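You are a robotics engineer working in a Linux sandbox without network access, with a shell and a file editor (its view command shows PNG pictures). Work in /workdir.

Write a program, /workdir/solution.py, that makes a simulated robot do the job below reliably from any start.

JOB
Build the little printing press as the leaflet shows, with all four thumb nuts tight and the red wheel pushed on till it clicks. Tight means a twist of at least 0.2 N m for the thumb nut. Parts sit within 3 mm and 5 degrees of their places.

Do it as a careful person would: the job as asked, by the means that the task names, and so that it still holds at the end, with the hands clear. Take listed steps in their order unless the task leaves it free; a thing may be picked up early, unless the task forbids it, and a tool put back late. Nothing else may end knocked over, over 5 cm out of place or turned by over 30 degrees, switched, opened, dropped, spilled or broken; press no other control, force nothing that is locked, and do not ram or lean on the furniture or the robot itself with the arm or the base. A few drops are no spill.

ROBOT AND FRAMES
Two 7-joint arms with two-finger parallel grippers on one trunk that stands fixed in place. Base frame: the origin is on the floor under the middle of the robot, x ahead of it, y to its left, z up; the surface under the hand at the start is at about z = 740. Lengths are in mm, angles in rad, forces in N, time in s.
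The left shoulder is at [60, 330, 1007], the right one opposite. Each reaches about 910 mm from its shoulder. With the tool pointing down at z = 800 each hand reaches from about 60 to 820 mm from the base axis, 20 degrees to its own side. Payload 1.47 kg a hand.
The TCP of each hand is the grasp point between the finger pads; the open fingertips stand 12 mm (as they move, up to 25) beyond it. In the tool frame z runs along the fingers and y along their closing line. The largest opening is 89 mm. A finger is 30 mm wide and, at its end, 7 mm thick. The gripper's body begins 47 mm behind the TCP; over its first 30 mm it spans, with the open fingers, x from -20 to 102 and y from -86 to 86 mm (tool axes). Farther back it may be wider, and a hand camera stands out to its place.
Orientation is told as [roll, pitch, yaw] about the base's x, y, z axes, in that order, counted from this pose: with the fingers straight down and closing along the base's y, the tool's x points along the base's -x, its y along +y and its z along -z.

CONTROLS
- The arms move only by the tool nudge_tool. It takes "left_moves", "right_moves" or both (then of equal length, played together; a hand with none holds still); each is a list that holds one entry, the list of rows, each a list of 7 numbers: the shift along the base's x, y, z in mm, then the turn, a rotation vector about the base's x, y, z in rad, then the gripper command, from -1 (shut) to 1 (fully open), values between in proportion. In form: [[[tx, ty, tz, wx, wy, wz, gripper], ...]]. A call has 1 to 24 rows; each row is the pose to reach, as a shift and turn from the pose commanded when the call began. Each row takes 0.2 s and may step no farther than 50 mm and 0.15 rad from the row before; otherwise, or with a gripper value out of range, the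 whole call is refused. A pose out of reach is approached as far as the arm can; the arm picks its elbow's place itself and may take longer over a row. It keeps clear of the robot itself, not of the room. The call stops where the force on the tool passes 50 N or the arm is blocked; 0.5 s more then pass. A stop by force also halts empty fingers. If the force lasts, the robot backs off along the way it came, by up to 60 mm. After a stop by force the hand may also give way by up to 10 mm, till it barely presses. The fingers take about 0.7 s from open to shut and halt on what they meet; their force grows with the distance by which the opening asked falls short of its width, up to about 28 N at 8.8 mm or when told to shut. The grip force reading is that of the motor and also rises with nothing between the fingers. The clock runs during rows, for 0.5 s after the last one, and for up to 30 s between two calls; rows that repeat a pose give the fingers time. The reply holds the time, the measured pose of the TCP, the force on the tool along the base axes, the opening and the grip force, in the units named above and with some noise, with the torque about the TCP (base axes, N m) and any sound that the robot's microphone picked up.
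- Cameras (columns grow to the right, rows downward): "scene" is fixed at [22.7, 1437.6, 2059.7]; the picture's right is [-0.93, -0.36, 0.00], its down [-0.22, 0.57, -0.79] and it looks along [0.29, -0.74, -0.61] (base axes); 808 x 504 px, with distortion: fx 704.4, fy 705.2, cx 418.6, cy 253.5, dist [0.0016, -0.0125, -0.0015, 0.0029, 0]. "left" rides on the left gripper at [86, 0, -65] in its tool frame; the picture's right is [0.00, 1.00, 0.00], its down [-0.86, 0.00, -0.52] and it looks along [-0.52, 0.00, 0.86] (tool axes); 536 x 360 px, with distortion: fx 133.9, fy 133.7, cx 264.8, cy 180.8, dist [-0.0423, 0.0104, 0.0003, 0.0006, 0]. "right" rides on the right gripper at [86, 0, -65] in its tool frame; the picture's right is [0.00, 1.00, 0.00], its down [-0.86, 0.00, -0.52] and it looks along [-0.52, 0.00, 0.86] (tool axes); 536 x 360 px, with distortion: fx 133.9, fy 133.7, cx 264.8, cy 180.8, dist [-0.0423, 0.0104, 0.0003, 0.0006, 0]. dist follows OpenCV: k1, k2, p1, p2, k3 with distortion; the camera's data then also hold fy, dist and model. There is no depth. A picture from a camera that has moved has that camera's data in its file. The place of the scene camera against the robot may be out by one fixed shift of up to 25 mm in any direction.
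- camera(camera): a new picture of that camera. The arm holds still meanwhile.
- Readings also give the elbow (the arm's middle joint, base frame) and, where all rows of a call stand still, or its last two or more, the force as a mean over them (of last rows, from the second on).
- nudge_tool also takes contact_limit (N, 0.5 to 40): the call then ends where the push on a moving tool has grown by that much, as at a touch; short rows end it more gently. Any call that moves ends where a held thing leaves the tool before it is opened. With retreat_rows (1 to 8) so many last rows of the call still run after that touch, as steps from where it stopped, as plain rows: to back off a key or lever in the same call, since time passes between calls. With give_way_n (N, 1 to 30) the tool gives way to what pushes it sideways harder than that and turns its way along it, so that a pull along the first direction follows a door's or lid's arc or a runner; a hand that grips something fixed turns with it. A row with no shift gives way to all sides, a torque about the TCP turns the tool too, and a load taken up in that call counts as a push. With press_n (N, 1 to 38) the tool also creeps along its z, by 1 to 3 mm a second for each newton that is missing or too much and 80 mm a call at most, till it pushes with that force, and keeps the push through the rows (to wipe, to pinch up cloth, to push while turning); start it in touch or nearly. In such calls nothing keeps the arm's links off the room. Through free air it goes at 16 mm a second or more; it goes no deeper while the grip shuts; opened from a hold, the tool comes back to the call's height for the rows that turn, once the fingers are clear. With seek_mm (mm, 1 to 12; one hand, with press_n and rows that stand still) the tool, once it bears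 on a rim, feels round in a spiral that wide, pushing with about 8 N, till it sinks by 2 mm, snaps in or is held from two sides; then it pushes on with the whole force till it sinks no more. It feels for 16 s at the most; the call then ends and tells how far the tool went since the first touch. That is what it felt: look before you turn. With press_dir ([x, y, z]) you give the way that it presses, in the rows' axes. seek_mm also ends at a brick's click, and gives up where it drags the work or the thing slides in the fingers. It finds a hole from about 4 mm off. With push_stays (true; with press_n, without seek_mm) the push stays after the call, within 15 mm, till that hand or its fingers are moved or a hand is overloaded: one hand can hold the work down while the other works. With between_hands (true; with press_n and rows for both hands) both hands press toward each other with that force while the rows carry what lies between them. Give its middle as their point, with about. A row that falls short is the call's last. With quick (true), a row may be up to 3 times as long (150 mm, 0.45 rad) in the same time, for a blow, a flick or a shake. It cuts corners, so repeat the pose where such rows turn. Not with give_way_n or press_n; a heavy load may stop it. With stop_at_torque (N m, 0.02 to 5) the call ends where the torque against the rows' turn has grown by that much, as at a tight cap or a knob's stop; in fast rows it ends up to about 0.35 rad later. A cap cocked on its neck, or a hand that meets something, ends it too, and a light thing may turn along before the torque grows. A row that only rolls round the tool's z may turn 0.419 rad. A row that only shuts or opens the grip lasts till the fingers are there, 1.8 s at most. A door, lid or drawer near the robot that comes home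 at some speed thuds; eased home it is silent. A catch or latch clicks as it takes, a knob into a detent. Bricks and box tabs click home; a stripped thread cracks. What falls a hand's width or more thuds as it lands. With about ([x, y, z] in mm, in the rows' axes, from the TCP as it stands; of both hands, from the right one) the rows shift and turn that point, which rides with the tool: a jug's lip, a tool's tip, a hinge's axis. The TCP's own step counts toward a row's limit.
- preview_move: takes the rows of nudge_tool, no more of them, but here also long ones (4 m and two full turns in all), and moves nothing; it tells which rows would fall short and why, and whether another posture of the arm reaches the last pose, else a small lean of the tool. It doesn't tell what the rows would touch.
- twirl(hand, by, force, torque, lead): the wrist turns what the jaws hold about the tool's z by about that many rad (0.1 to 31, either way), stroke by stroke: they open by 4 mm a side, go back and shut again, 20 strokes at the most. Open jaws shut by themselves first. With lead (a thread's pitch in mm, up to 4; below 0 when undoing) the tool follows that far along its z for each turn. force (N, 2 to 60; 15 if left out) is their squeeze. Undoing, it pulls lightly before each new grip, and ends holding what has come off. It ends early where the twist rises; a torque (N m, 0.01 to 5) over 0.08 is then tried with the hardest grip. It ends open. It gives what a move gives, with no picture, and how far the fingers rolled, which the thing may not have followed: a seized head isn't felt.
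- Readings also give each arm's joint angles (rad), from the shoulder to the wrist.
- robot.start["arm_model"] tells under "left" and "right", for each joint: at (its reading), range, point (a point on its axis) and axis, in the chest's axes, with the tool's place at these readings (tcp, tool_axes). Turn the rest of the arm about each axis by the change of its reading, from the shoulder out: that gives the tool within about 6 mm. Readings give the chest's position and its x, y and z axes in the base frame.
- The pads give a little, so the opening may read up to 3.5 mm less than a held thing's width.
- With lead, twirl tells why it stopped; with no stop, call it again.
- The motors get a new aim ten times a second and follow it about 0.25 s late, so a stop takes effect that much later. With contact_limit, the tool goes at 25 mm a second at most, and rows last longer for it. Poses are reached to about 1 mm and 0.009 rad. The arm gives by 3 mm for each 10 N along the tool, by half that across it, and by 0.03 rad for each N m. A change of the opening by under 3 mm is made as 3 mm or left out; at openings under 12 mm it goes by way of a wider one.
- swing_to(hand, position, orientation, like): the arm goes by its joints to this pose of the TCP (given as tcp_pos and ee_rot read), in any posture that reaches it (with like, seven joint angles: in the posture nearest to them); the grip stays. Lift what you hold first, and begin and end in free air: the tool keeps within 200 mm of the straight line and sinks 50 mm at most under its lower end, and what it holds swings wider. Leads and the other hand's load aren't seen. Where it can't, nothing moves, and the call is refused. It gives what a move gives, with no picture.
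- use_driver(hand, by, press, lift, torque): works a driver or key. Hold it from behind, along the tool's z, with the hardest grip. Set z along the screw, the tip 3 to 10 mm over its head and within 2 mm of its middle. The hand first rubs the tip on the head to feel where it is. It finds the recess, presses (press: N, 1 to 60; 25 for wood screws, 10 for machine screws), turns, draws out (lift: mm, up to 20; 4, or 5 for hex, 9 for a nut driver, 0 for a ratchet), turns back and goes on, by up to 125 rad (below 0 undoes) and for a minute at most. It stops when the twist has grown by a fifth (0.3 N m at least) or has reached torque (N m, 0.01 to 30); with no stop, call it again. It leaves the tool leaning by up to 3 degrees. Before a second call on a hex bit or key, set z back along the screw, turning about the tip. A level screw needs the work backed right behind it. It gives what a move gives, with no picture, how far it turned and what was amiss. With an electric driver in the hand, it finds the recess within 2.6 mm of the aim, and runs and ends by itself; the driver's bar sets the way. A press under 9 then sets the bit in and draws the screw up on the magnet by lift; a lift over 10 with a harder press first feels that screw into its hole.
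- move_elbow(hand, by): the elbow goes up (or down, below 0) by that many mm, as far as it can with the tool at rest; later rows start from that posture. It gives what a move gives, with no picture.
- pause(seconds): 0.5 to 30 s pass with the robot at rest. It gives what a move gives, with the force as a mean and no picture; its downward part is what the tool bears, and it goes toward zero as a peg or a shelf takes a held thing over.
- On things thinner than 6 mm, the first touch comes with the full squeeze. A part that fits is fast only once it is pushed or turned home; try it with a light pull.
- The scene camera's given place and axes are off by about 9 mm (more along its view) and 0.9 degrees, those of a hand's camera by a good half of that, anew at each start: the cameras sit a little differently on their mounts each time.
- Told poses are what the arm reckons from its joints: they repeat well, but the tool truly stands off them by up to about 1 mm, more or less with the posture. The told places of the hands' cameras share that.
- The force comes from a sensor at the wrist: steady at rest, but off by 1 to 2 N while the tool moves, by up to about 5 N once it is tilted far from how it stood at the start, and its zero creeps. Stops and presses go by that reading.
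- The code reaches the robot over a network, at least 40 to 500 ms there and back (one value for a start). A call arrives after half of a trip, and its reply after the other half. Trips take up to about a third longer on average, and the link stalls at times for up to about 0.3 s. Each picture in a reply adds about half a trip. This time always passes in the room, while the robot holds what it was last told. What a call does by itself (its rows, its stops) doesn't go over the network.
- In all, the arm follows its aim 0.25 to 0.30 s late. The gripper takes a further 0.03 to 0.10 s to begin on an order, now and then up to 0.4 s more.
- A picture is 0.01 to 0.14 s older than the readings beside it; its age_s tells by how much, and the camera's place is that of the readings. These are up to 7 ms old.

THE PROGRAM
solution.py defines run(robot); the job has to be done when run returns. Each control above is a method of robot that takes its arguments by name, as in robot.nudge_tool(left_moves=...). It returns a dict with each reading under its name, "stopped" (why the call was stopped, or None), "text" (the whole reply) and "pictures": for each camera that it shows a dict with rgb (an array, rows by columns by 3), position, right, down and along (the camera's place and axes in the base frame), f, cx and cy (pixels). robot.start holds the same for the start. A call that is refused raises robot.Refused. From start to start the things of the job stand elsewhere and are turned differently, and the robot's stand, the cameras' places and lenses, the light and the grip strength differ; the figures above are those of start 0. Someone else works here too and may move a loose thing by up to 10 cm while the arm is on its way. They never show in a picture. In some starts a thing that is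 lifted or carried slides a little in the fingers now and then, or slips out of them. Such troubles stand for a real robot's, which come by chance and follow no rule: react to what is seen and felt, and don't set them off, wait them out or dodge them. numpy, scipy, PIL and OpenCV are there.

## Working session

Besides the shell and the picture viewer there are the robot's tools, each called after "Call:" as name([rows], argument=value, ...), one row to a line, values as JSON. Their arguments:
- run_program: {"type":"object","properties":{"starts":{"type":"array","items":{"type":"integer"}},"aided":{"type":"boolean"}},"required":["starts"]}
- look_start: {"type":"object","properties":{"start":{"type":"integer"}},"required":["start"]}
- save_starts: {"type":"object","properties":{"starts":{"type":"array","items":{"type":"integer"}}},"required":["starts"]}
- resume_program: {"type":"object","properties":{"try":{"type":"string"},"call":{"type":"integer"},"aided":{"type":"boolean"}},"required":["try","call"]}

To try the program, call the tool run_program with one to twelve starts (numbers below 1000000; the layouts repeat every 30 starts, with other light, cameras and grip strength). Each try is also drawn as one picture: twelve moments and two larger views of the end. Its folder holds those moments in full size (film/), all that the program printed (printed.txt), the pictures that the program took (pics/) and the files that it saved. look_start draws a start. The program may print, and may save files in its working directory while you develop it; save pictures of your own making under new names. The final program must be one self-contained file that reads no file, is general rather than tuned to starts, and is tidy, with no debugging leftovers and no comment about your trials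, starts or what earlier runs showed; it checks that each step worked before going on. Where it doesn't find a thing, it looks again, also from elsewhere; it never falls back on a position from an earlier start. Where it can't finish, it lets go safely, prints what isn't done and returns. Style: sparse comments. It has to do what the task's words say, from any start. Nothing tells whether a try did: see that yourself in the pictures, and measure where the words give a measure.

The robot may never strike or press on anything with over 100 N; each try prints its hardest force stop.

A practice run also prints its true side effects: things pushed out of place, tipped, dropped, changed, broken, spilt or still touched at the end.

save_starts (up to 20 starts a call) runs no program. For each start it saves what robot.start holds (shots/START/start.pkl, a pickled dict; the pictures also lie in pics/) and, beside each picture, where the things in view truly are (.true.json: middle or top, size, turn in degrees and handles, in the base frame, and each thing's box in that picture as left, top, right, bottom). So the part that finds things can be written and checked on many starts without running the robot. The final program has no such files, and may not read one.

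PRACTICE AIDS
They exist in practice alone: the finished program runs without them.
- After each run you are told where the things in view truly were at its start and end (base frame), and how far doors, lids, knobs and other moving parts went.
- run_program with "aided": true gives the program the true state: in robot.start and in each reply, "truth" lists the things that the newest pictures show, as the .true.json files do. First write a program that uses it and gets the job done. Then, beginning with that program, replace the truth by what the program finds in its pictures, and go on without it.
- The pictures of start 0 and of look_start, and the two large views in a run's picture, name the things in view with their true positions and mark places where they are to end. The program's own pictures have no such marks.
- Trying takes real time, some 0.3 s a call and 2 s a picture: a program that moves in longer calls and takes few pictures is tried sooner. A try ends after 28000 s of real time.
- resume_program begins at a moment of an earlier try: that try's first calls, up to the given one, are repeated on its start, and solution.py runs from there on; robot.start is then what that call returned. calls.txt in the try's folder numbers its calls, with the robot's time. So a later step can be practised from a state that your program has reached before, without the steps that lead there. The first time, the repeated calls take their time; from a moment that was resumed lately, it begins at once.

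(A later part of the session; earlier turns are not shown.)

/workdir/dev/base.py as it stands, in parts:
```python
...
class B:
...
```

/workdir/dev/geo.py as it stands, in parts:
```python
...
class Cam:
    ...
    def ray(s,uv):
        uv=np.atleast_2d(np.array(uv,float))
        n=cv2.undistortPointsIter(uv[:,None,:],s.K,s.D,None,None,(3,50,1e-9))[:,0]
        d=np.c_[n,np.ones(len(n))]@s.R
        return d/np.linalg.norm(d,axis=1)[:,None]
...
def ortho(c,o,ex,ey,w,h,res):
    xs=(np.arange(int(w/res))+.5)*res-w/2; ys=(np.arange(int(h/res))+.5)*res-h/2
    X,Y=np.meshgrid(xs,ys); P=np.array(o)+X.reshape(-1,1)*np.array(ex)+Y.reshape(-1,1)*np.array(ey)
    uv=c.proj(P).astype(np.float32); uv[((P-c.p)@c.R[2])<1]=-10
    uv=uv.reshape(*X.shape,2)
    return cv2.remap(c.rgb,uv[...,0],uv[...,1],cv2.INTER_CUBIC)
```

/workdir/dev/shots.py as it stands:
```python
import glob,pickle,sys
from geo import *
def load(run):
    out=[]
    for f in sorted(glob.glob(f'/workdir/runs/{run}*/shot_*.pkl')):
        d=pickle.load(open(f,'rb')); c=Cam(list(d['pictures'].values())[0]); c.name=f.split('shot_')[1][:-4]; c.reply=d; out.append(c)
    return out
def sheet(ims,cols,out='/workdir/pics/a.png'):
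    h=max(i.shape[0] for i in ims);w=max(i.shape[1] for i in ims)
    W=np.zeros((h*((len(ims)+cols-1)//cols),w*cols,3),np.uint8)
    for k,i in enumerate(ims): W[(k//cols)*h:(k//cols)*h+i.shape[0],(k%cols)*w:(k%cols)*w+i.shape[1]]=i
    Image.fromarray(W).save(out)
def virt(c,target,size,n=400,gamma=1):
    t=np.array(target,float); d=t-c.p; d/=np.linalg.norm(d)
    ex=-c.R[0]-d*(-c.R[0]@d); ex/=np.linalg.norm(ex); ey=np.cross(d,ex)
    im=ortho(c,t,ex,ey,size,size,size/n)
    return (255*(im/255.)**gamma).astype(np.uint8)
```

View /workdir/pics/a.png

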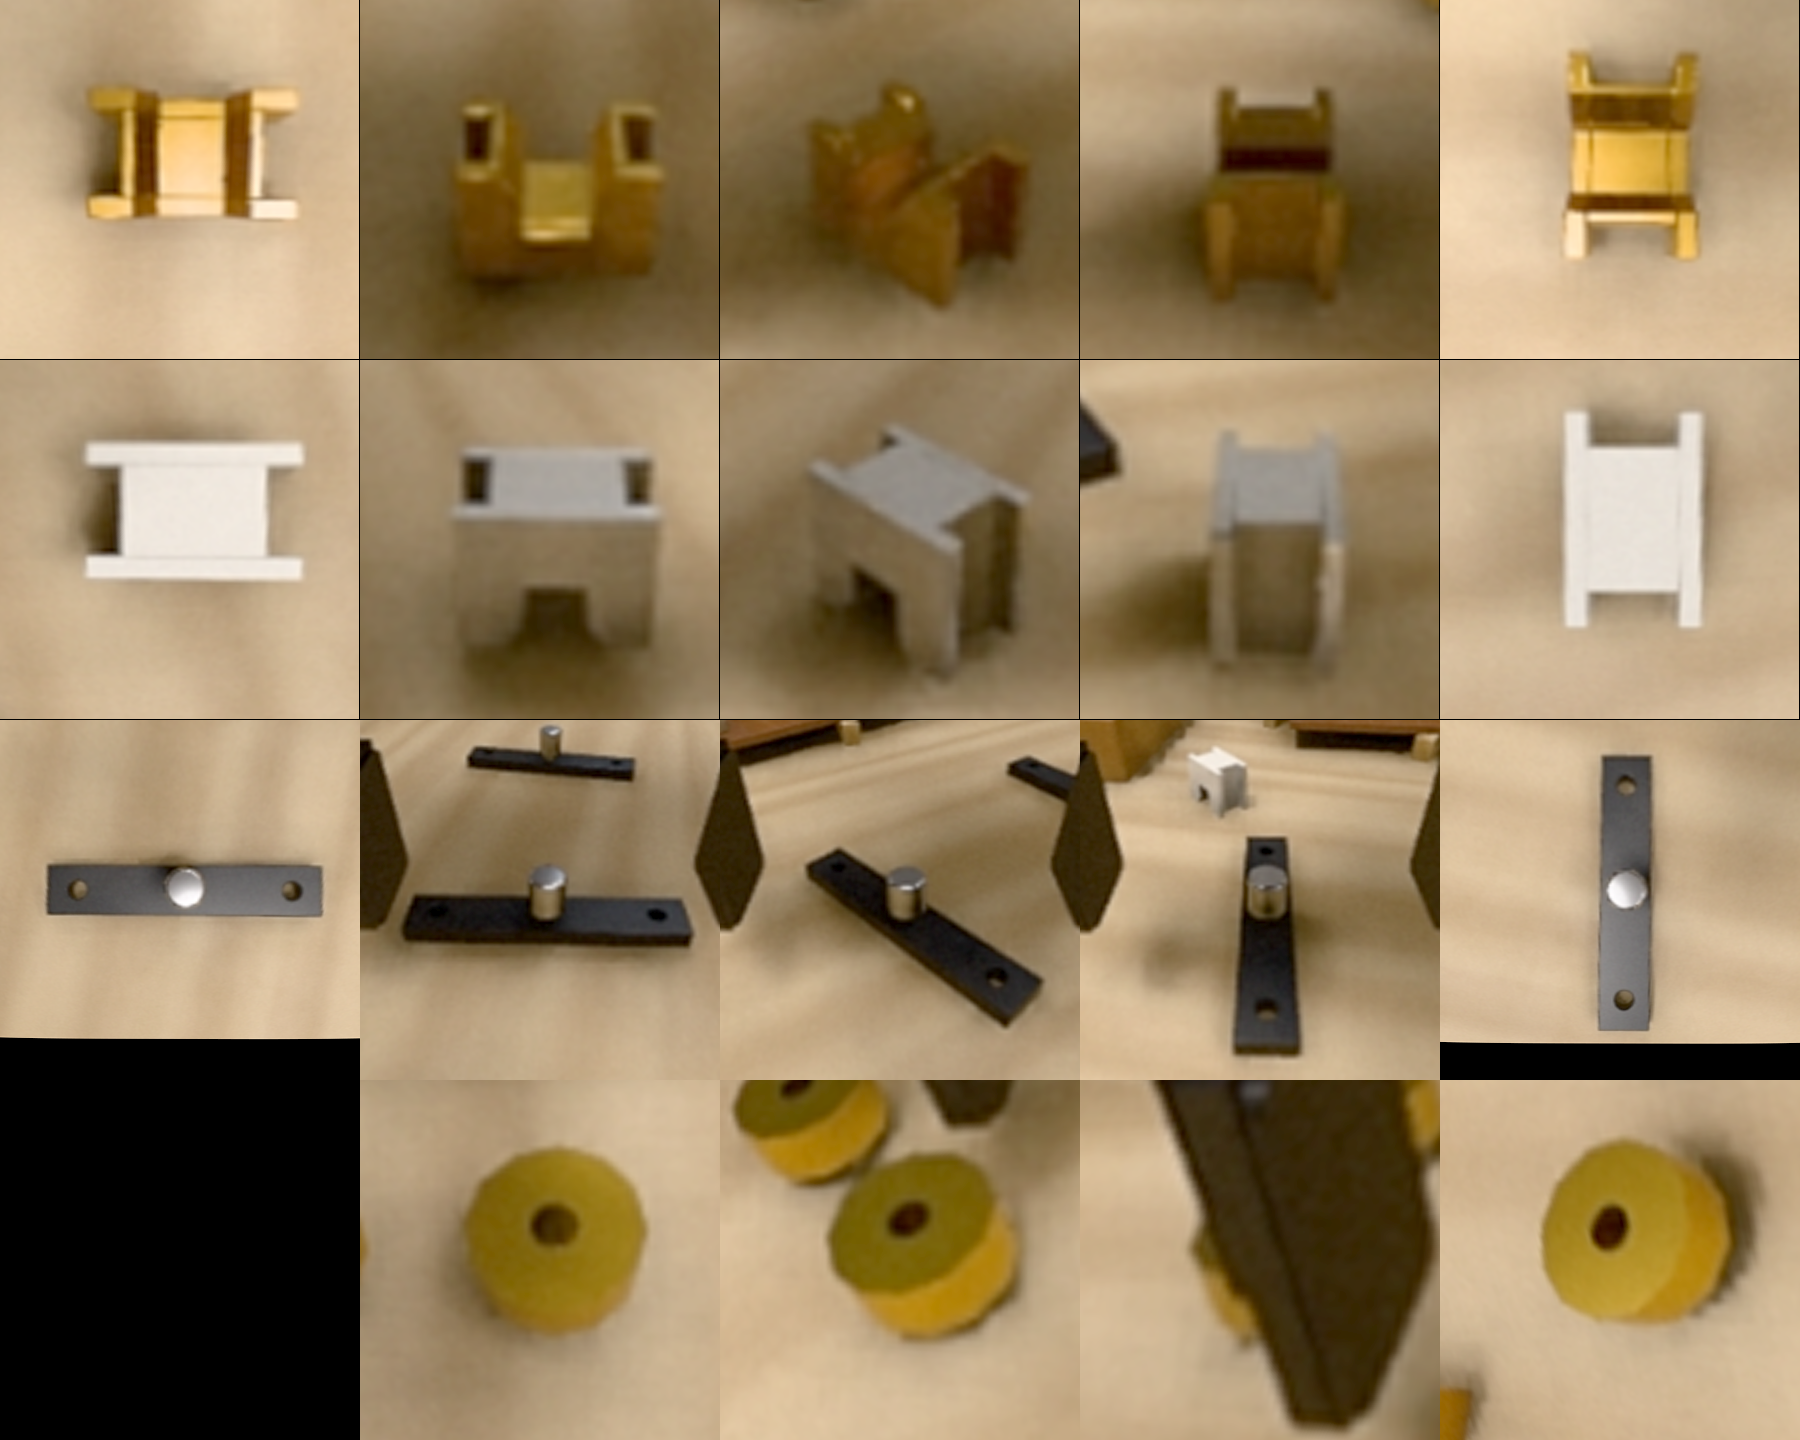

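```bash
cd /workdir/dev; python3 -c "
from shots import *
S=load('006')
f=lambda i:(255*(cv2.resize(S[i].rgb[::-1,::-1][60:,68:468],None,fx=1.6,fy=1.6,interpolation=cv2.INTER_CUBIC)/255.)**0.75).astype(np.uint8)
sheet([f(i) for i in (0,3,4,5,7,8,30,31,32)],3)
"
```

```text
(no output)
```

View /workdir/pics/a.png

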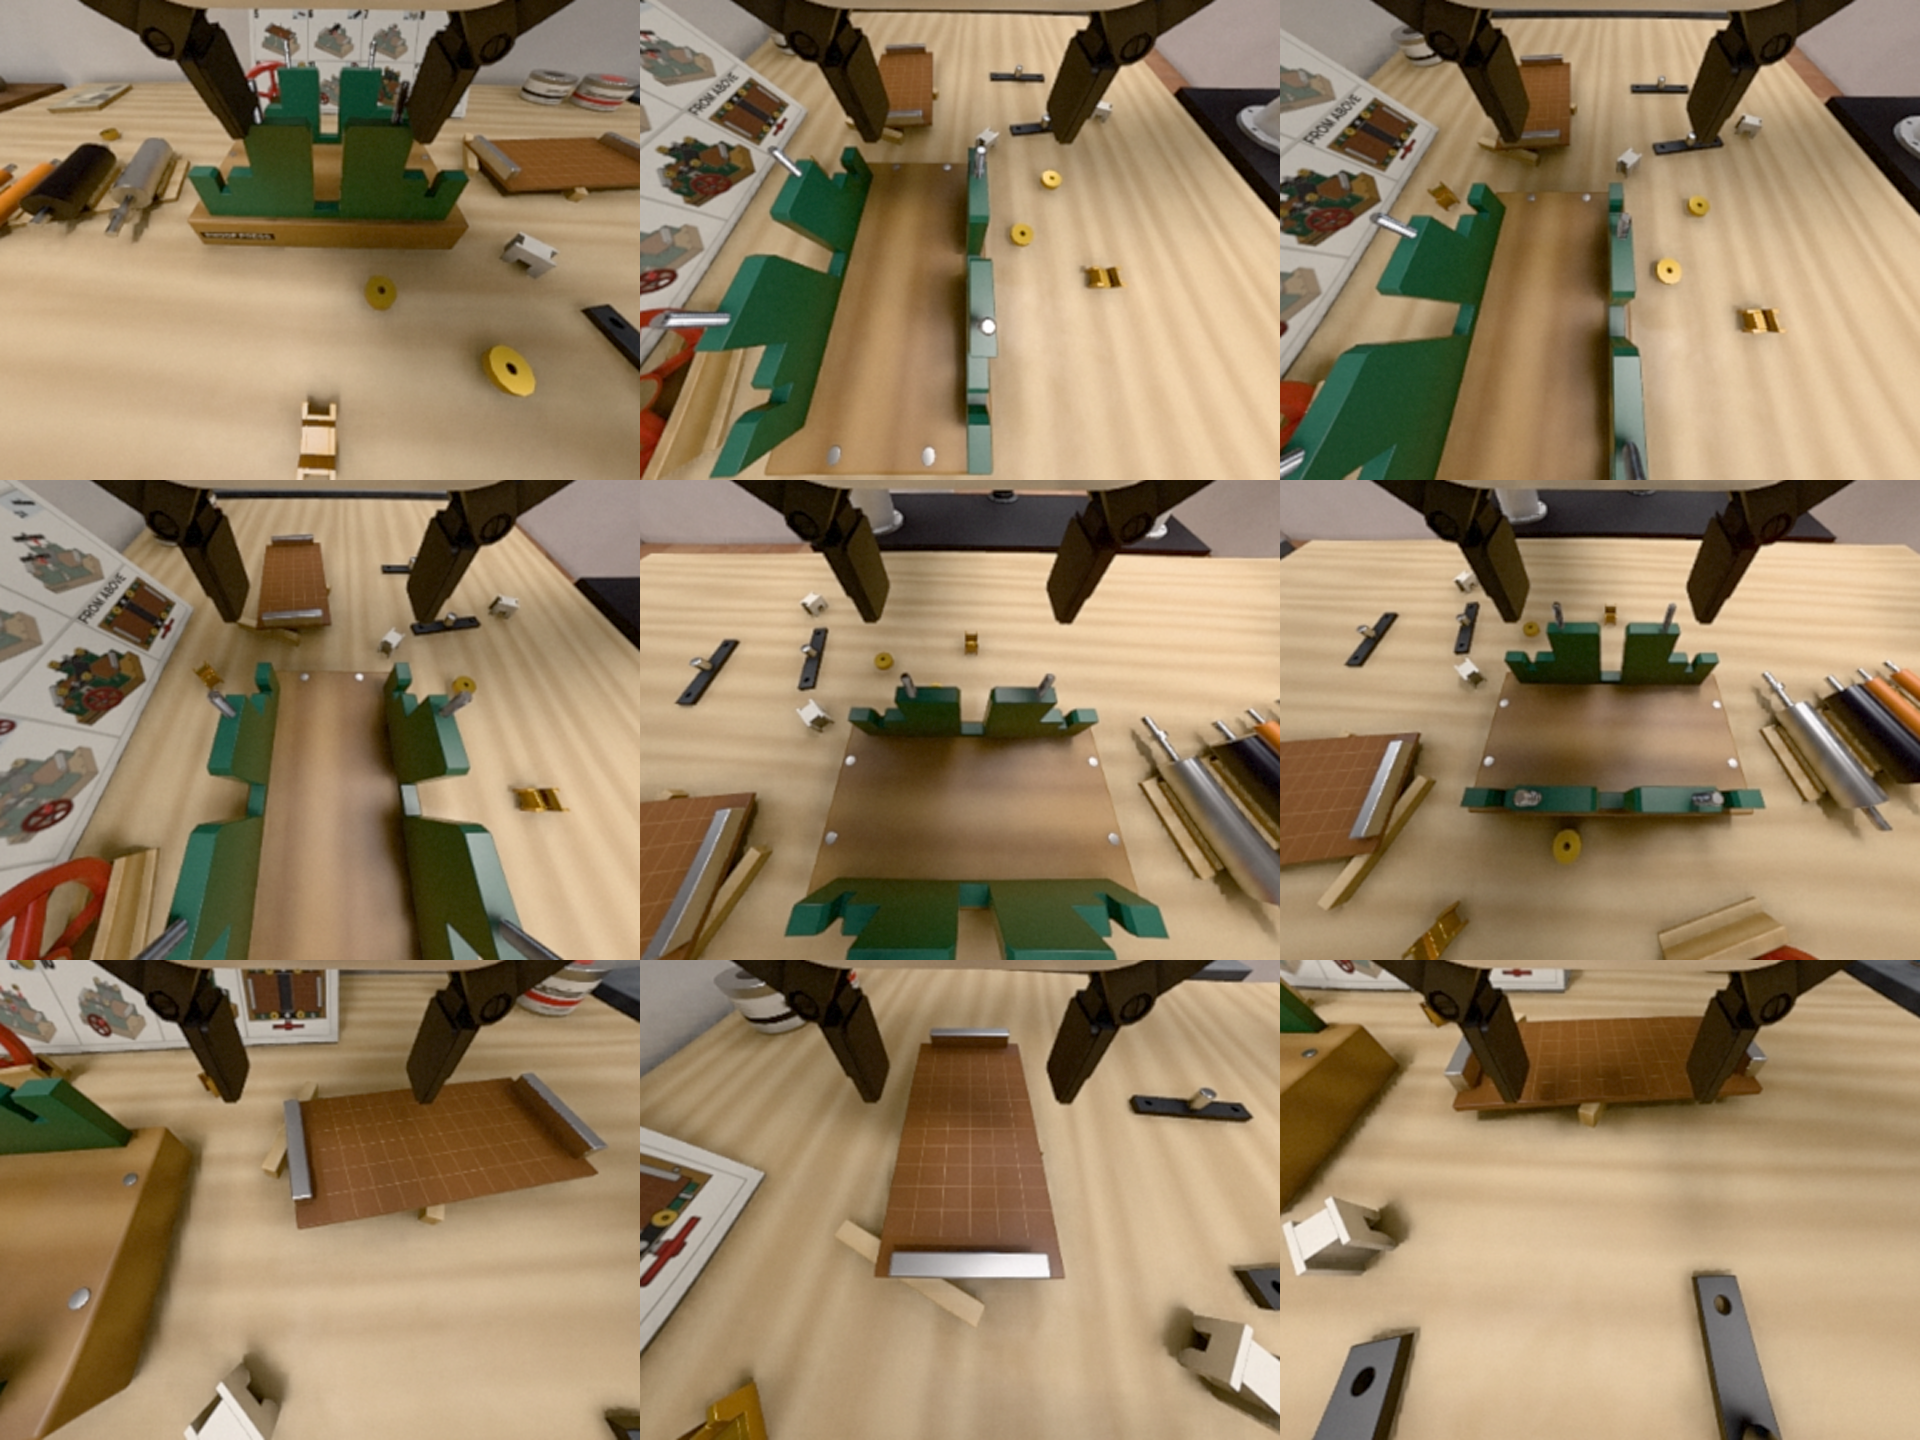

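```bash
cd /workdir/dev; python3 -c "
from shots import *
S=load('006')
f=lambda i:(255*(cv2.resize(S[i].rgb[::-1,::-1][60:,68:468],None,fx=1.6,fy=1.6,interpolation=cv2.INTER_CUBIC)/255.)**0.75).astype(np.uint8)
sheet([f(i) for i in (34,35,36,37,38,40,41,42,43)],3,'/workdir/pics/b.png')
"
```

```text
(no output)
```

View /workdir/pics/b.png

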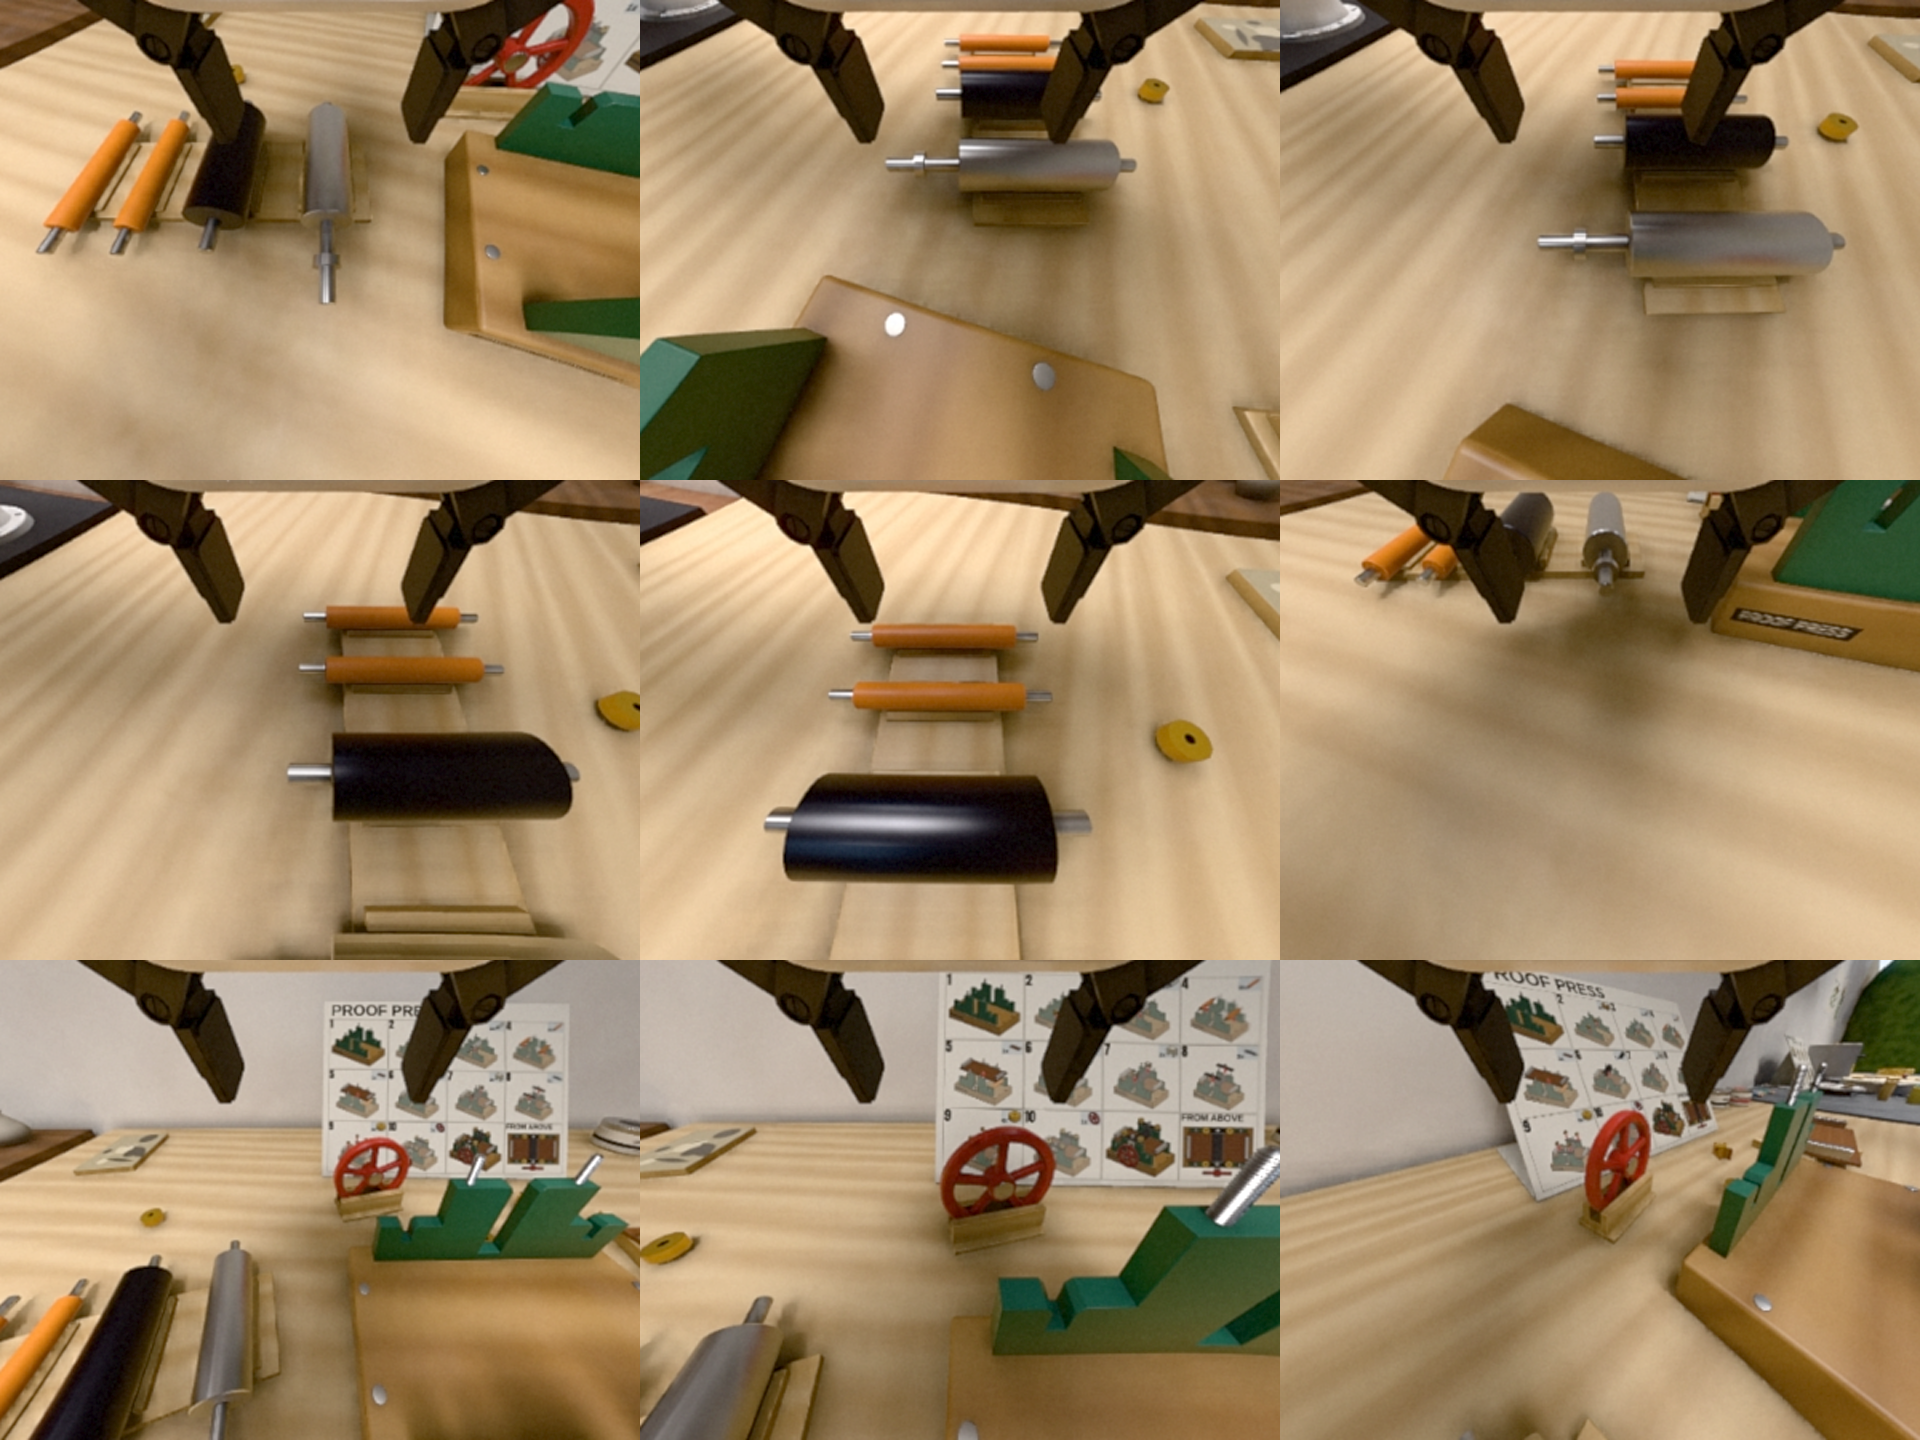

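```bash
cd /workdir/dev; cat >> shots.py <<'EOF'
def grid(im,w,h,res,step=10,x0=0,y0=0,flipy=True):
    im=im.copy()
    for v in np.arange(-300,301,step):
        px=int(round((v-x0+w/2)/res-.5))
        if 0<=px<im.shape[1]:
            im[:,px]=im[:,px]*0.6+np.array([255,255,255])*0.4; cv2.putText(im,str(v),(px+2,12),0,0.35,(255,0,0),1)
    for v in np.arange(-300,1001,step):
        py=int(round(((y0-v if flipy else v-y0)+h/2)/res-.5))
        if 0<=py<im.shape[0]:
            im[py]=im[py]*0.6+np.array([255,255,255])*0.4; cv2.putText(im,str(v),(2,py-2),0,0.35,(255,0,0),1)
    return im
def gam(im,g=0.7): return (255*(im/255.)**g).astype(np.uint8)
EOF
python3 -c "
from shots import *
S=load('006')
a=gam(ortho(S[0],[590,-103,820],[0,-1,0],[0,0,-1],240,170,0.2))
b=gam(ortho(S[8],[650,-103,865],[0,-1,0],[-1,0,0],240,170,0.2))
sheet([grid(a,240,170,.2,10,0,80),grid(b,240,170,.2,10,0,0)],1)
print(S[0].p,S[8].p)
"
```

```text
[ 471.2 -103.2  925.7] [ 705.9 -104.5  993.2]
```

View /workdir/pics/a.png

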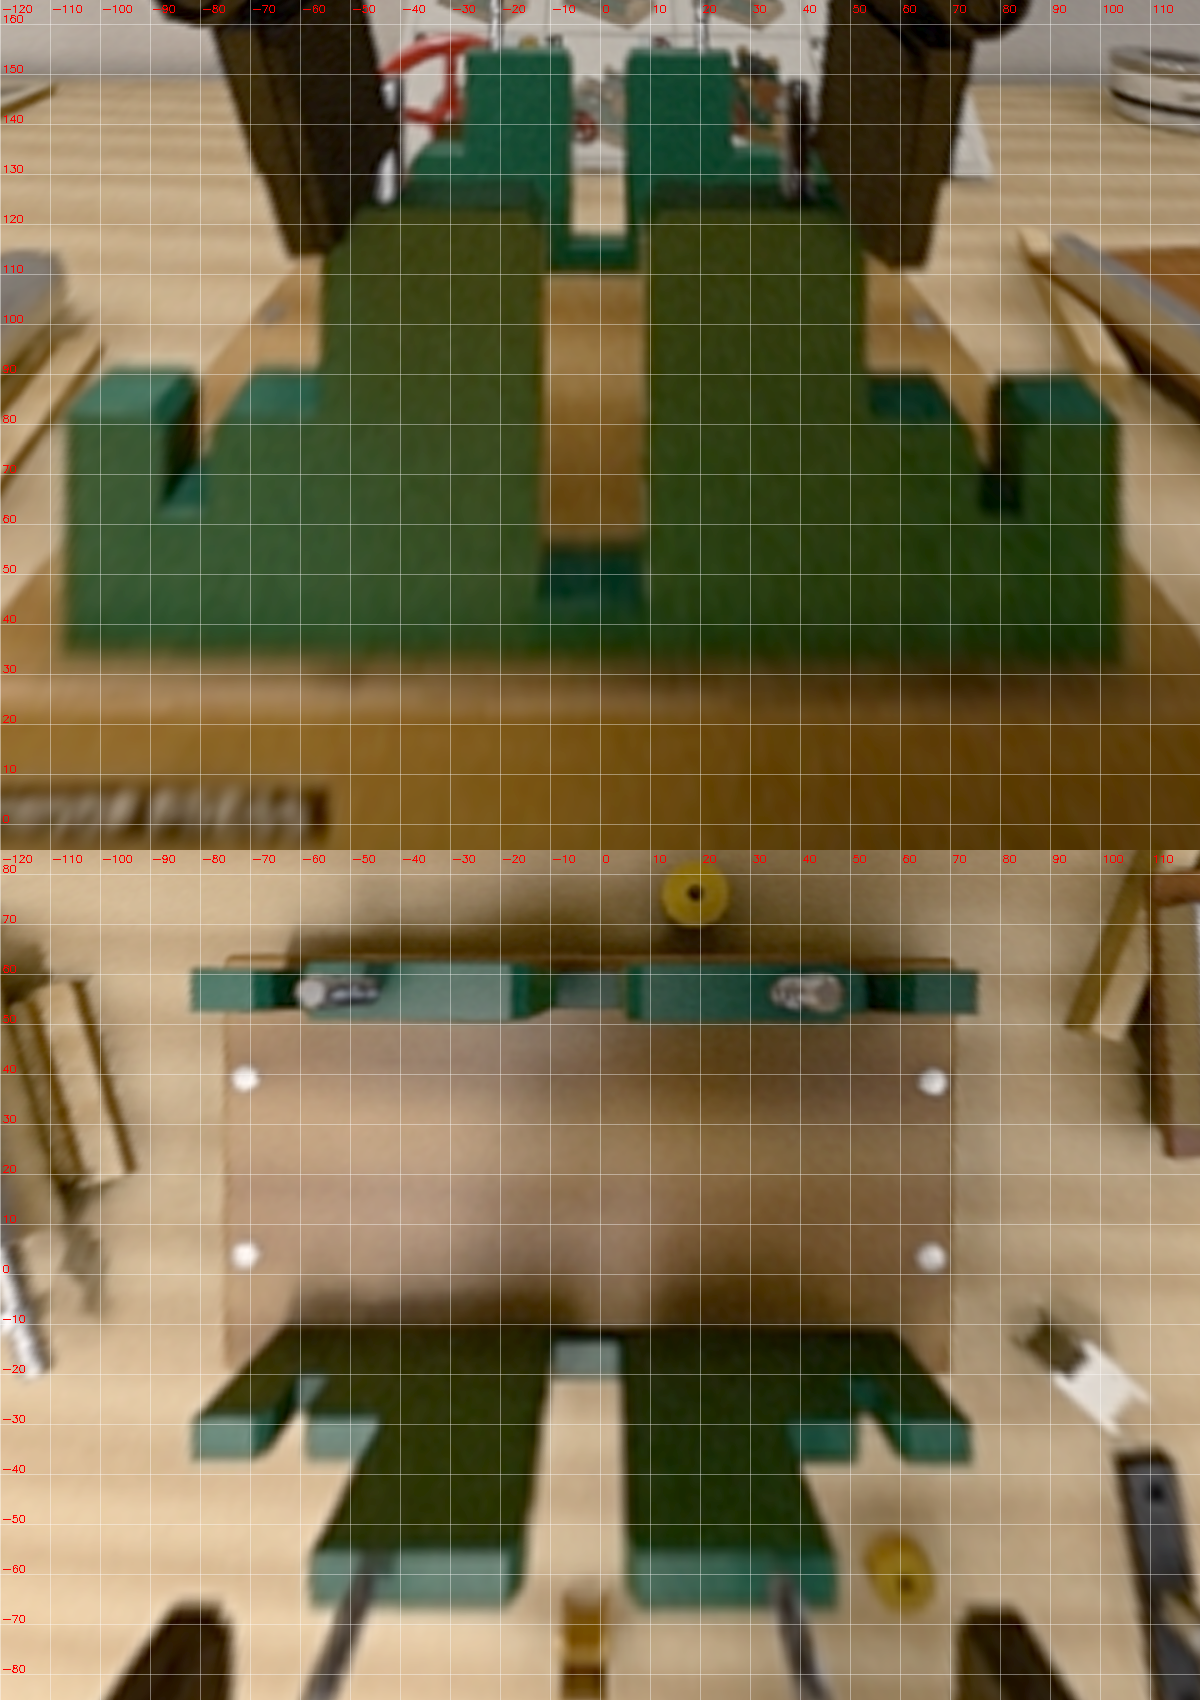

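```bash
mkdir -p /workdir/dev/src && cd /workdir/dev && cat > src/a_math.py <<'EOF'
"""Builds the proof press: bearings, rollers, bed, bridges, thumb nuts and hand wheel."""
import itertools

import cv2
import numpy as np
from scipy.spatial.transform import Rotation

EX, EY, EZ = np.eye(3)
DOWN = np.diag([-1.0, 1.0, -1.0])
TABLE = 740.0
HANDS = ("left", "right")


def vec(*a):
    return np.array(a, float)


def unit(v):
    return v / np.maximum(np.linalg.norm(v, axis=-1, keepdims=True), 1e-12)


def rot(v):
    return cv2.Rodrigues(np.asarray(v, float))[0]


def rotvec(R):
    return Rotation.from_matrix(R).as_rotvec()


def wrap(a, period=2 * np.pi):
    return (a + period / 2) % period - period / 2


def pose(p=(0, 0, 0), R=np.eye(3)):
    T = np.eye(4)
    T[:3, :3], T[:3, 3] = R, p
    return T


def flat(x, y, z, yaw=0.0):
    return pose((x, y, z), rot(EZ * yaw))


def inv(T):
    return pose(-T[:3, :3].T @ T[:3, 3], T[:3, :3].T)


def apply(T, P):
    return np.asarray(P, float) @ T[:3, :3].T + T[:3, 3]


def twist(d):
    return pose(d[:3], rot(d[3:]))


def shifted(T, d):
    return pose(T[:3, 3] + d, T[:3, :3])


def heading(T):
    return float(np.arctan2(T[1, 0], T[0, 0]))


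def apart(A, B):
    return float(np.linalg.norm(A[:3, 3] - B[:3, 3])), float(np.linalg.norm(rotvec(A[:3, :3] @ B[:3, :3].T)))


EOF
cat > src/b_solid.py <<'EOF'
# ---------------------------------------------------------------- shapes

def prism(outline, axis, lo, hi, stuff):
    """A convex outline in the two other axes, drawn out along `axis`."""
    outline = np.array(outline, float)
    return np.array([np.insert(outline, axis, v, axis=1) for v in (lo, hi)]), stuff


def box(x, y, z, stuff):
    return prism([(x[0], y[0]), (x[1], y[0]), (x[1], y[1]), (x[0], y[1])], 2, *z, stuff)


def rod(radius, axis, lo, hi, stuff, at=(0, 0), sides=24):
    a = np.arange(sides) * 2 * np.pi / sides
    return prism(np.c_[np.cos(a), np.sin(a)] * radius + at, axis, lo, hi, stuff)


def moved(pieces, T):
    return [(apply(T, rings), stuff) for rings, stuff in pieces]


class Solid:
    """A union of convex pieces, with sample points along their edges."""

    def __init__(self, pieces, step=3.0):
        self.pieces = pieces
        self.stuff = np.array([stuff for _, stuff in pieces] + [""])
        self.corners = np.concatenate([rings.reshape(-1, 3) for rings, _ in pieces])
        normals, levels, ends, base = [], [], [], 0
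        self.first = []
        for (a, b), _ in pieces:
            n = len(a)
            ahead = np.roll(a, -1, 0)
            N = unit(np.vstack([np.cross(ahead - a, b - a), np.cross(a[1] - a[0], a[2] - a[0]),
                                np.cross(b[1] - b[0], b[2] - b[0])]))
            on = np.vstack([a, a[0], b[0]])
            N *= np.sign(np.sum(N * (on - (a.mean(0) + b.mean(0)) / 2), 1))[:, None]
            self.first.append(sum(map(len, normals)))
            normals.append(N)
            levels.append(np.sum(N * on, 1))
            i, j = base + np.arange(n), base + np.roll(np.arange(n), -1)
            ends += [np.c_[i, j], np.c_[i + n, j + n], np.c_[i, i + n]]
            base += 2 * n
        self.normals, self.levels, ends = np.vstack(normals), np.concatenate(levels), np.vstack(ends)
        count = np.maximum(1, np.round(np.linalg.norm(np.diff(self.corners[ends], axis=1)[:, 0], axis=1) / step))
        self.ends = np.repeat(ends, count.astype(int), 0)
        self.share = np.concatenate([(np.arange(c) + 0.5) / c for c in count])[:, None]
        a, b = self.corners[self.ends[:, 0]], self.corners[self.ends[:, 1]]
        self.points, self.tangents = a + (b - a) * self.share, unit(b - a)
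        self.middle = (self.corners.min(0) + self.corners.max(0)) / 2
        self.radius = np.linalg.norm(self.corners - self.middle, axis=1).max()

    def cast(self, origin, rays):
        """Range, piece and face normal at the first hit of each ray."""
        slope = (rays @ self.normals.T).astype(np.float32)
        slope[np.abs(slope) < 1e-7] = 1e-7
        t = (self.levels - self.normals @ origin).astype(np.float32) / slope
        entering = np.where(slope < 0, t, -np.inf)
        near = np.maximum.reduceat(entering, self.first, axis=1)
        far = np.minimum.reduceat(np.where(slope > 0, t, np.inf), self.first, axis=1)
        near[(near >= far) | (near <= 0)] = np.inf
        piece, reach = near.argmin(1), near.min(1)
        face = (entering == reach[:, None]).argmax(1)
        return reach, np.where(np.isfinite(reach), piece, -1), self.normals[face]

    def distance(self, P):
        """A lower bound of each point's distance, negative inside."""
        return np.maximum.reduceat(P @ self.normals.T - self.levels, self.first, axis=1).min(1)


EOF
cat > fitdev.py <<'EOF'
import sys,glob,pickle
for f in ('a_math','b_solid'): exec(open(f'/workdir/dev/src/{f}.py').read())
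from shots import load,sheet,virt,grid,gam,ortho,Cam
from PIL import Image
def project(c,Q):
    x=Q[:,0]/Q[:,2]; y=Q[:,1]/Q[:,2]; r2=x*x+y*y; k1,k2,p1,p2,k3=c.D
    f=1+k1*r2+k2*r2**2+k3*r2**3
    return np.stack([(x*f+2*p1*x*y+p2*(r2+2*x*x))*c.K[0,0]+c.K[0,2],(y*f+p1*(r2+2*y*y)+2*p2*x*y)*c.K[1,1]+c.K[1,2]],1)
def camT(c): return pose(c.p,c.R.T)
def visible(c,S,M,side=1.6):
    # M: model->camera
    o=inv(M)[:3,3]; Q=apply(M,S.points); ok=(Q[:,2]>15)
    uv=project(c,np.where(ok[:,None],Q,1)); H,W=c.rgb.shape[:2]
    ok&=(uv[:,0]>6)&(uv[:,0]<W-7)&(uv[:,1]>6)&(uv[:,1]<H-7)&(np.hypot(Q[:,0],Q[:,1])<2.6*Q[:,2])
    if c.K[0,0]<200: ok&=uv[:,1]<285
    i=np.nonzero(ok)[0]; d=S.points[i]-o; r=np.linalg.norm(d,axis=1); d/=r[:,None]
    t,_,_=S.cast(o,d); k=t>r-0.4; i,d,r=i[k],d[k],r[k]
    n=np.cross(d,S.tangents[i]); k=np.linalg.norm(n,axis=1)>0.25; i,d,r,n=i[k],d[k],r[k],unit(n[k])
    P=S.points[i]; uv=project(c,apply(M,P))
    tg=unit(project(c,apply(M,P+0.1*S.tangents[i]))-uv); nn=np.c_[-tg[:,1],tg[:,0]]
    sc=np.sum((project(c,apply(M,P+0.1*n))-uv)*nn,1)*10
    nn*=np.sign(sc)[:,None]; sc=np.abs(sc)
    hits=[S.cast(o,unit(P+n*(s/sc)[:,None]-o)) for s in (-side,-0.05,0.05,side)]
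    def same(a,b): return (S.stuff[a[1]]==S.stuff[b[1]])&((a[1]<0)|(np.sum(a[2]*b[2],1)>0.8)&(np.abs(np.minimum(a[0],1e5)-np.minimum(b[0],1e5))<15))
    k=~same(hits[1],hits[2])&same(hits[0],hits[1])&same(hits[2],hits[3])
    A,Bs=S.stuff[hits[1][1]],S.stuff[hits[2][1]]
    flip=hits[1][0]>hits[2][0]; nn[flip]*=-1; A,Bs=np.where(flip,Bs,A),np.where(flip,A,Bs)
    return i[k],uv[k],nn[k],A[k],Bs[k]
def feat(c,g):
    I=(c.rgb.astype(np.float32)/255)**g
    return I
def measure(c,uv,nn,R,g=1.0,sig=None):
    I=feat(c,g); s=np.arange(-R-1,R+1.01,0.25); tg=np.c_[-nn[:,1],nn[:,0]]
    prof=0
    for o in (-1,0,1):
        X=(uv[:,None]+s[None,:,None]*nn[:,None]+o*tg[:,None]).astype(np.float32)
        prof=prof+cv2.remap(I,X[...,0],X[...,1],cv2.INTER_CUBIC)/3
    D=prof[:,6:]-prof[:,:-6]; m=(prof[:,6:]+prof[:,:-6]).mean(2)/2; s=s[3:-3]
    G=np.linalg.norm(D,axis=2); rel=G/(np.maximum(m,0)+0.1**g)**0.5
    pk=(G[:,1:-1]>=G[:,2:])&(G[:,1:-1]>G[:,:-2])
    sc=np.where(pk,np.minimum(rel[:,1:-1],0.3)*np.exp(-0.5*(s[1:-1]/(sig or R*0.7))**2),0); j=sc.argmax(1)+1; a=np.arange(len(j))
    l,mm,r=G[a,j-1],G[a,j],G[a,j+1]; off=s[j]+0.25*0.5*(l-r)/np.minimum(l-2*mm+r,-1e-9)
    w=np.clip(rel[a,j]/0.12,0,1)**2*(sc.max(1)>0)
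    return off,w
def solve(build,place,th,sig,views,Rs=(5,4,3,2,2,1.5,1.5),g=1.0,step=3.0,names=None,keep=None,quiet=False):
    # build(th)->pieces ; place(th,k)->model->camera for view k
    th=np.array(th,float); th0=th.copy(); sig=np.array(sig,float)
    for R in Rs:
        S=Solid(build(th),step); obs=[]
        for k,c in enumerate(views):
            i,uv,nn,A,Bs=visible(c,S,place(th,k))
            if keep is not None:
                m=keep(A,Bs); i,uv,nn,A,Bs=i[m],uv[m],nn[m],A[m],Bs[m]
            if len(i)==0: obs.append(None); continue
            off,w=measure(c,uv,nn,R,g); obs.append((i,uv+nn*off[:,None],nn,w,A!=Bs))
        def res(t,C=None):
            C=np.concatenate([r.reshape(-1,3) for r,_ in build(t)]); P=C[S.ends[:,0]]*(1-S.share)+C[S.ends[:,1]]*S.share
            return np.concatenate([np.sum((project(c,apply(place(t,k),P[o[0]]))-o[1])*o[2],1) for k,(c,o) in enumerate(zip(views,obs)) if o])
        w0=np.concatenate([o[3] for o in obs if o]); r=res(th); J=np.array([(res(th+np.eye(len(th))[j]*sig[j]*1e-3)-r)*1e3 for j in range(len(th))]).T
        d=np.zeros(len(th))
        for it in range(8):
            e=r+J@d; w=w0/(1+(e/(R*0.2))**2)**2/0.5**2
            Hh=J.T@(J*w[:,None])+np.eye(len(th)); d=-np.linalg.solve(Hh,J.T@(w*r)+(th-th0)/sig)
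        th=th+d*sig
    e=res(th); sd=np.sqrt(np.diag(np.linalg.inv(Hh)))*sig
    if not quiet: print('n',len(e),'mad',np.median(np.abs(e[w0>0.5]))*1.48)
    if names:
        print(', '.join(f'{n}={v:.2f}±{s:.2f}' for n,v,s in zip(names,th,sd) if n))
    return th,obs,S
def overlay(c,S,M,z=4,pad=10):
    i,uv,nn,A,Bs=visible(c,S,M)
    x0,y0=np.maximum(uv.min(0)-pad,0).astype(int); x1,y1=(uv.max(0)+pad).astype(int)
    sub=c.rgb[y0:y1,x0:x1]
    if z>20: z=z/max(sub.shape[:2])
    im=gam(cv2.resize(sub,None,fx=z,fy=z,interpolation=cv2.INTER_CUBIC))
    for p,a,b in zip(uv,A,Bs): cv2.circle(im,tuple(np.round(((p-[x0,y0]+.5)*z-.5)*16).astype(int).tolist()),14,(255,0,0) if a!=b else (0,255,255),-1,cv2.LINE_AA,4)
    return im[::-1,::-1].copy()
EOF
cat > m_frame.py <<'EOF'
from fitdev import *
S=load('006')
P=dict(cx=60,th=6,hl=105,zs=80,tw=54,zt=122,sw=10.5,zb=45,ny=82,nw=4.5,nz=63,z0=33,ch=2,cz=3,nc=3,ncz=6,sy=42,sr=3,sz=146)
N=list(P)
def build(t):
    p=dict(zip(N,t)); g=lambda *k:[p[a] for a in k]
    cx,th,hl,zs,tw,zt,sw,zb,ny,nw,nz,z0,ch,cz,nc,ncz,sy,sr,sz=[p[k] for k in N]
    out=[]
    for sx in (-1,1):
        lo,hi=sx*cx-th,sx*cx+th
        out.append(prism([(-hl,z0),(hl,z0),(hl,zb),(-hl,zb)],0,lo,hi,'green'))
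        for s in (-1,1):
            for o in ([(sw,zb-1),(tw,zb-1),(tw,zt),(sw+ch,zt),(sw,zt-cz)],[(tw-1,zb-1),(ny-nw,zb-1),(ny-nw,zs-ncz),(ny-nw-nc,zs),(tw-1,zs)],[(ny-nw-1,zb-1),(ny+nw+1,zb-1),(ny+nw+1,nz),(ny-nw-1,nz)],[(ny+nw,zb-1),(hl,zb-1),(hl,zs),(ny+nw+nc,zs),(ny+nw,zs-ncz)]):
                out.append(prism(np.array(o)*[s,1],0,lo,hi,'green'))
            out.append(rod(sr,2,zt-1,sz,'steel',(sx*cx,s*sy),12))
    return out
if __name__=='__main__':
    idx=[0,1,2,3,4,5,6,7,8,41,42,43,34]
    V=[S[i] for i in idx]; n=len(N)
    for per in (0,1):
      def place(t,k):
        h=6 if 'left' in V[k].name else 0
        e=t[n+15+6*k:n+21+6*k] if per else np.zeros(6)
        return inv(camT(V[k])@twist(t[n+3+h:n+9+h])@twist(e))@flat(t[n],t[n+1],740,t[n+2])
      if not per: t=list(P.values())+[650,-100,0]+[0]*12; sg=[0.05]*n+[5,5,.02]+[3,3,3,.005,.005,.005]*2; t,_,_=solve(build,place,t,sg,V,Rs=(8,6,5,4,3))
      for g in (1.0,):
        sg=[2]*n+[5,5,.02]+[3,3,3,.005,.005,.005]*2
        if per: t=list(t)+[0]*6*len(V); sg+=[.4,.4,.4,.001,.001,.001]*len(V)
        t,obs,So=solve(build,place,t,sg,V,names=N+['x','y','yaw']+['r']*6+['l']*6,g=g,Rs=(4,3,2,2,1.5,1.5))
        print(np.round(t[n+3:n+15],4))
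    print(np.round(t[n+15:].reshape(-1,6)*[1,1,1,1e3,1e3,1e3],2))
    for g in (2.2,0.5): solve(build,place,t,sg,V,names=N,g=g,Rs=(1.5,1.5))
    pickle.dump(t,open('frame0.pkl','wb'))
    sheet([overlay(V[k],So,place(t,k),900) for k in (0,8,10,5)],2)
EOF
time python3 m_frame.py
```

```text
n 5603 mad 0.6291284259495852
n 5517 mad 0.2864612499305991
cx=59.87±0.03, th=5.88±0.02, hl=103.46±0.06, zs=84.22±0.18, tw=53.59±0.05, zt=124.39±0.19, sw=10.48±0.05, zb=47.42±0.22, ny=80.06±0.05, nw=4.52±0.07, nz=65.46±0.27, z0=37.30±0.17, ch=2.75±0.07, cz=5.18±0.34, nc=2.81±0.09, ncz=4.07±0.37, sy=41.53±0.05, sr=2.63±0.04, sz=148.00±0.21, x=649.69±0.03, y=-99.66±0.03, yaw=0.00±0.00, r=1.92±0.06, r=-4.12±0.12, r=-2.68±0.17, r=-0.01±0.00, r=-0.00±0.00, r=-0.01±0.00, l=-3.17±0.15, l=1.77±0.25, l=3.37±0.16, l=0.01±0.00, l=-0.01±0.00, l=0.01±0.00
[ 1.9189e+00 -4.1190e+00 -2.6754e+00 -1.2000e-02 -2.0000e-04 -5.2000e-03
 -3.1665e+00  1.7714e+00  3.3663e+00  1.3100e-02 -1.3800e-02  1.1500e-02]
n 5578 mad 0.2343740959263802
cx=59.55±0.11, th=5.84±0.02, hl=102.86±0.20, zs=84.14±0.56, tw=53.28±0.11, zt=124.02±0.57, sw=10.44±0.05, zb=47.45±0.57, ny=79.56±0.16, nw=4.50±0.07, nz=65.64±0.58, z0=37.21±0.56, ch=2.71±0.06, cz=5.16±0.33, nc=2.86±0.09, ncz=4.00±0.28, sy=41.55±0.09, sr=2.83±0.03, sz=147.39±0.58, x=649.60±0.19, y=-100.28±0.19, yaw=-0.01±0.00, r=2.45±0.21, r=-4.06±0.37, r=-1.49±0.59, r=-0.01±0.00, r=-0.01±0.00, r=0.00±0.00, l=-2.67±0.45, l=-2.25±0.55, l=0.11±0.52, l=0.01±0.00, l=-0.00±0.00, l=0.00±0.00
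[ 2.4470e+00 -4.0642e+00 -1.4855e+00 -1.1600e-02 -5.1000e-03  1.3000e-03
 -2.6692e+00 -2.2541e+00  1.1410e-01  6.6000e-03 -4.7000e-03  2.1000e-03]
[[ 0.05  0.18 -0.08 -0.14  0.11 -0.46]
 [ 0.09  0.05  0.09 -0.39 -0.25 -0.63]
 [ 0.53  0.1   0.28 -0.01  0.44  0.18]
 [ 0.15 -0.02 -0.03  0.24 -0.34  0.22]
 [-0.18 -0.42 -0.15  0.34 -0.6  -0.16]
 [-0.5   0.04  0.05  0.03  0.04  0.04]
 [-0.6   0.34  0.05 -0.35 -0.01 -0.3 ]
 [-0.   -0.31 -0.38  0.44 -0.21  0.86]
 [ 0.48  0.04  0.17 -0.14  0.62  0.51]
 [-0.01 -0.98 -0.69  0.89 -0.22  0.49]
 [ 0.45  1.13  1.67 -0.8   1.2  -0.57]
 [-0.42 -0.44 -0.55  0.24 -0.71  0.21]
 [-0.02  0.22 -0.5  -0.59  0.08 -0.49]]
n 5623 mad 0.24124587138157338
cx=59.51±0.11, th=5.97±0.02, hl=103.08±0.20, zs=84.74±0.55, tw=53.43±0.11, zt=124.50±0.57, sw=10.27±0.05, zb=48.19±0.57, ny=79.43±0.16, nw=4.39±0.07, nz=66.08±0.59, z0=37.11±0.55, ch=2.96±0.07, cz=5.25±0.33, nc=2.96±0.09, ncz=3.95±0.27, sy=41.58±0.09, sr=2.98±0.03, sz=147.57±0.58
n 5571 mad 0.27169527991291187
cx=59.51±0.11, th=5.80±0.02, hl=102.50±0.20, zs=84.15±0.55, tw=53.08±0.11, zt=124.05±0.57, sw=10.62±0.05, zb=47.33±0.56, ny=79.50±0.16, nw=4.54±0.08, nz=65.27±0.58, z0=37.75±0.55, ch=2.50±0.07, cz=5.06±0.35, nc=2.81±0.10, ncz=4.13±0.35, sy=41.44±0.10, sr=2.74±0.04, sz=147.67±0.58
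real	0m6.875s
user	0m11.818s
sys	0m0.264s
```

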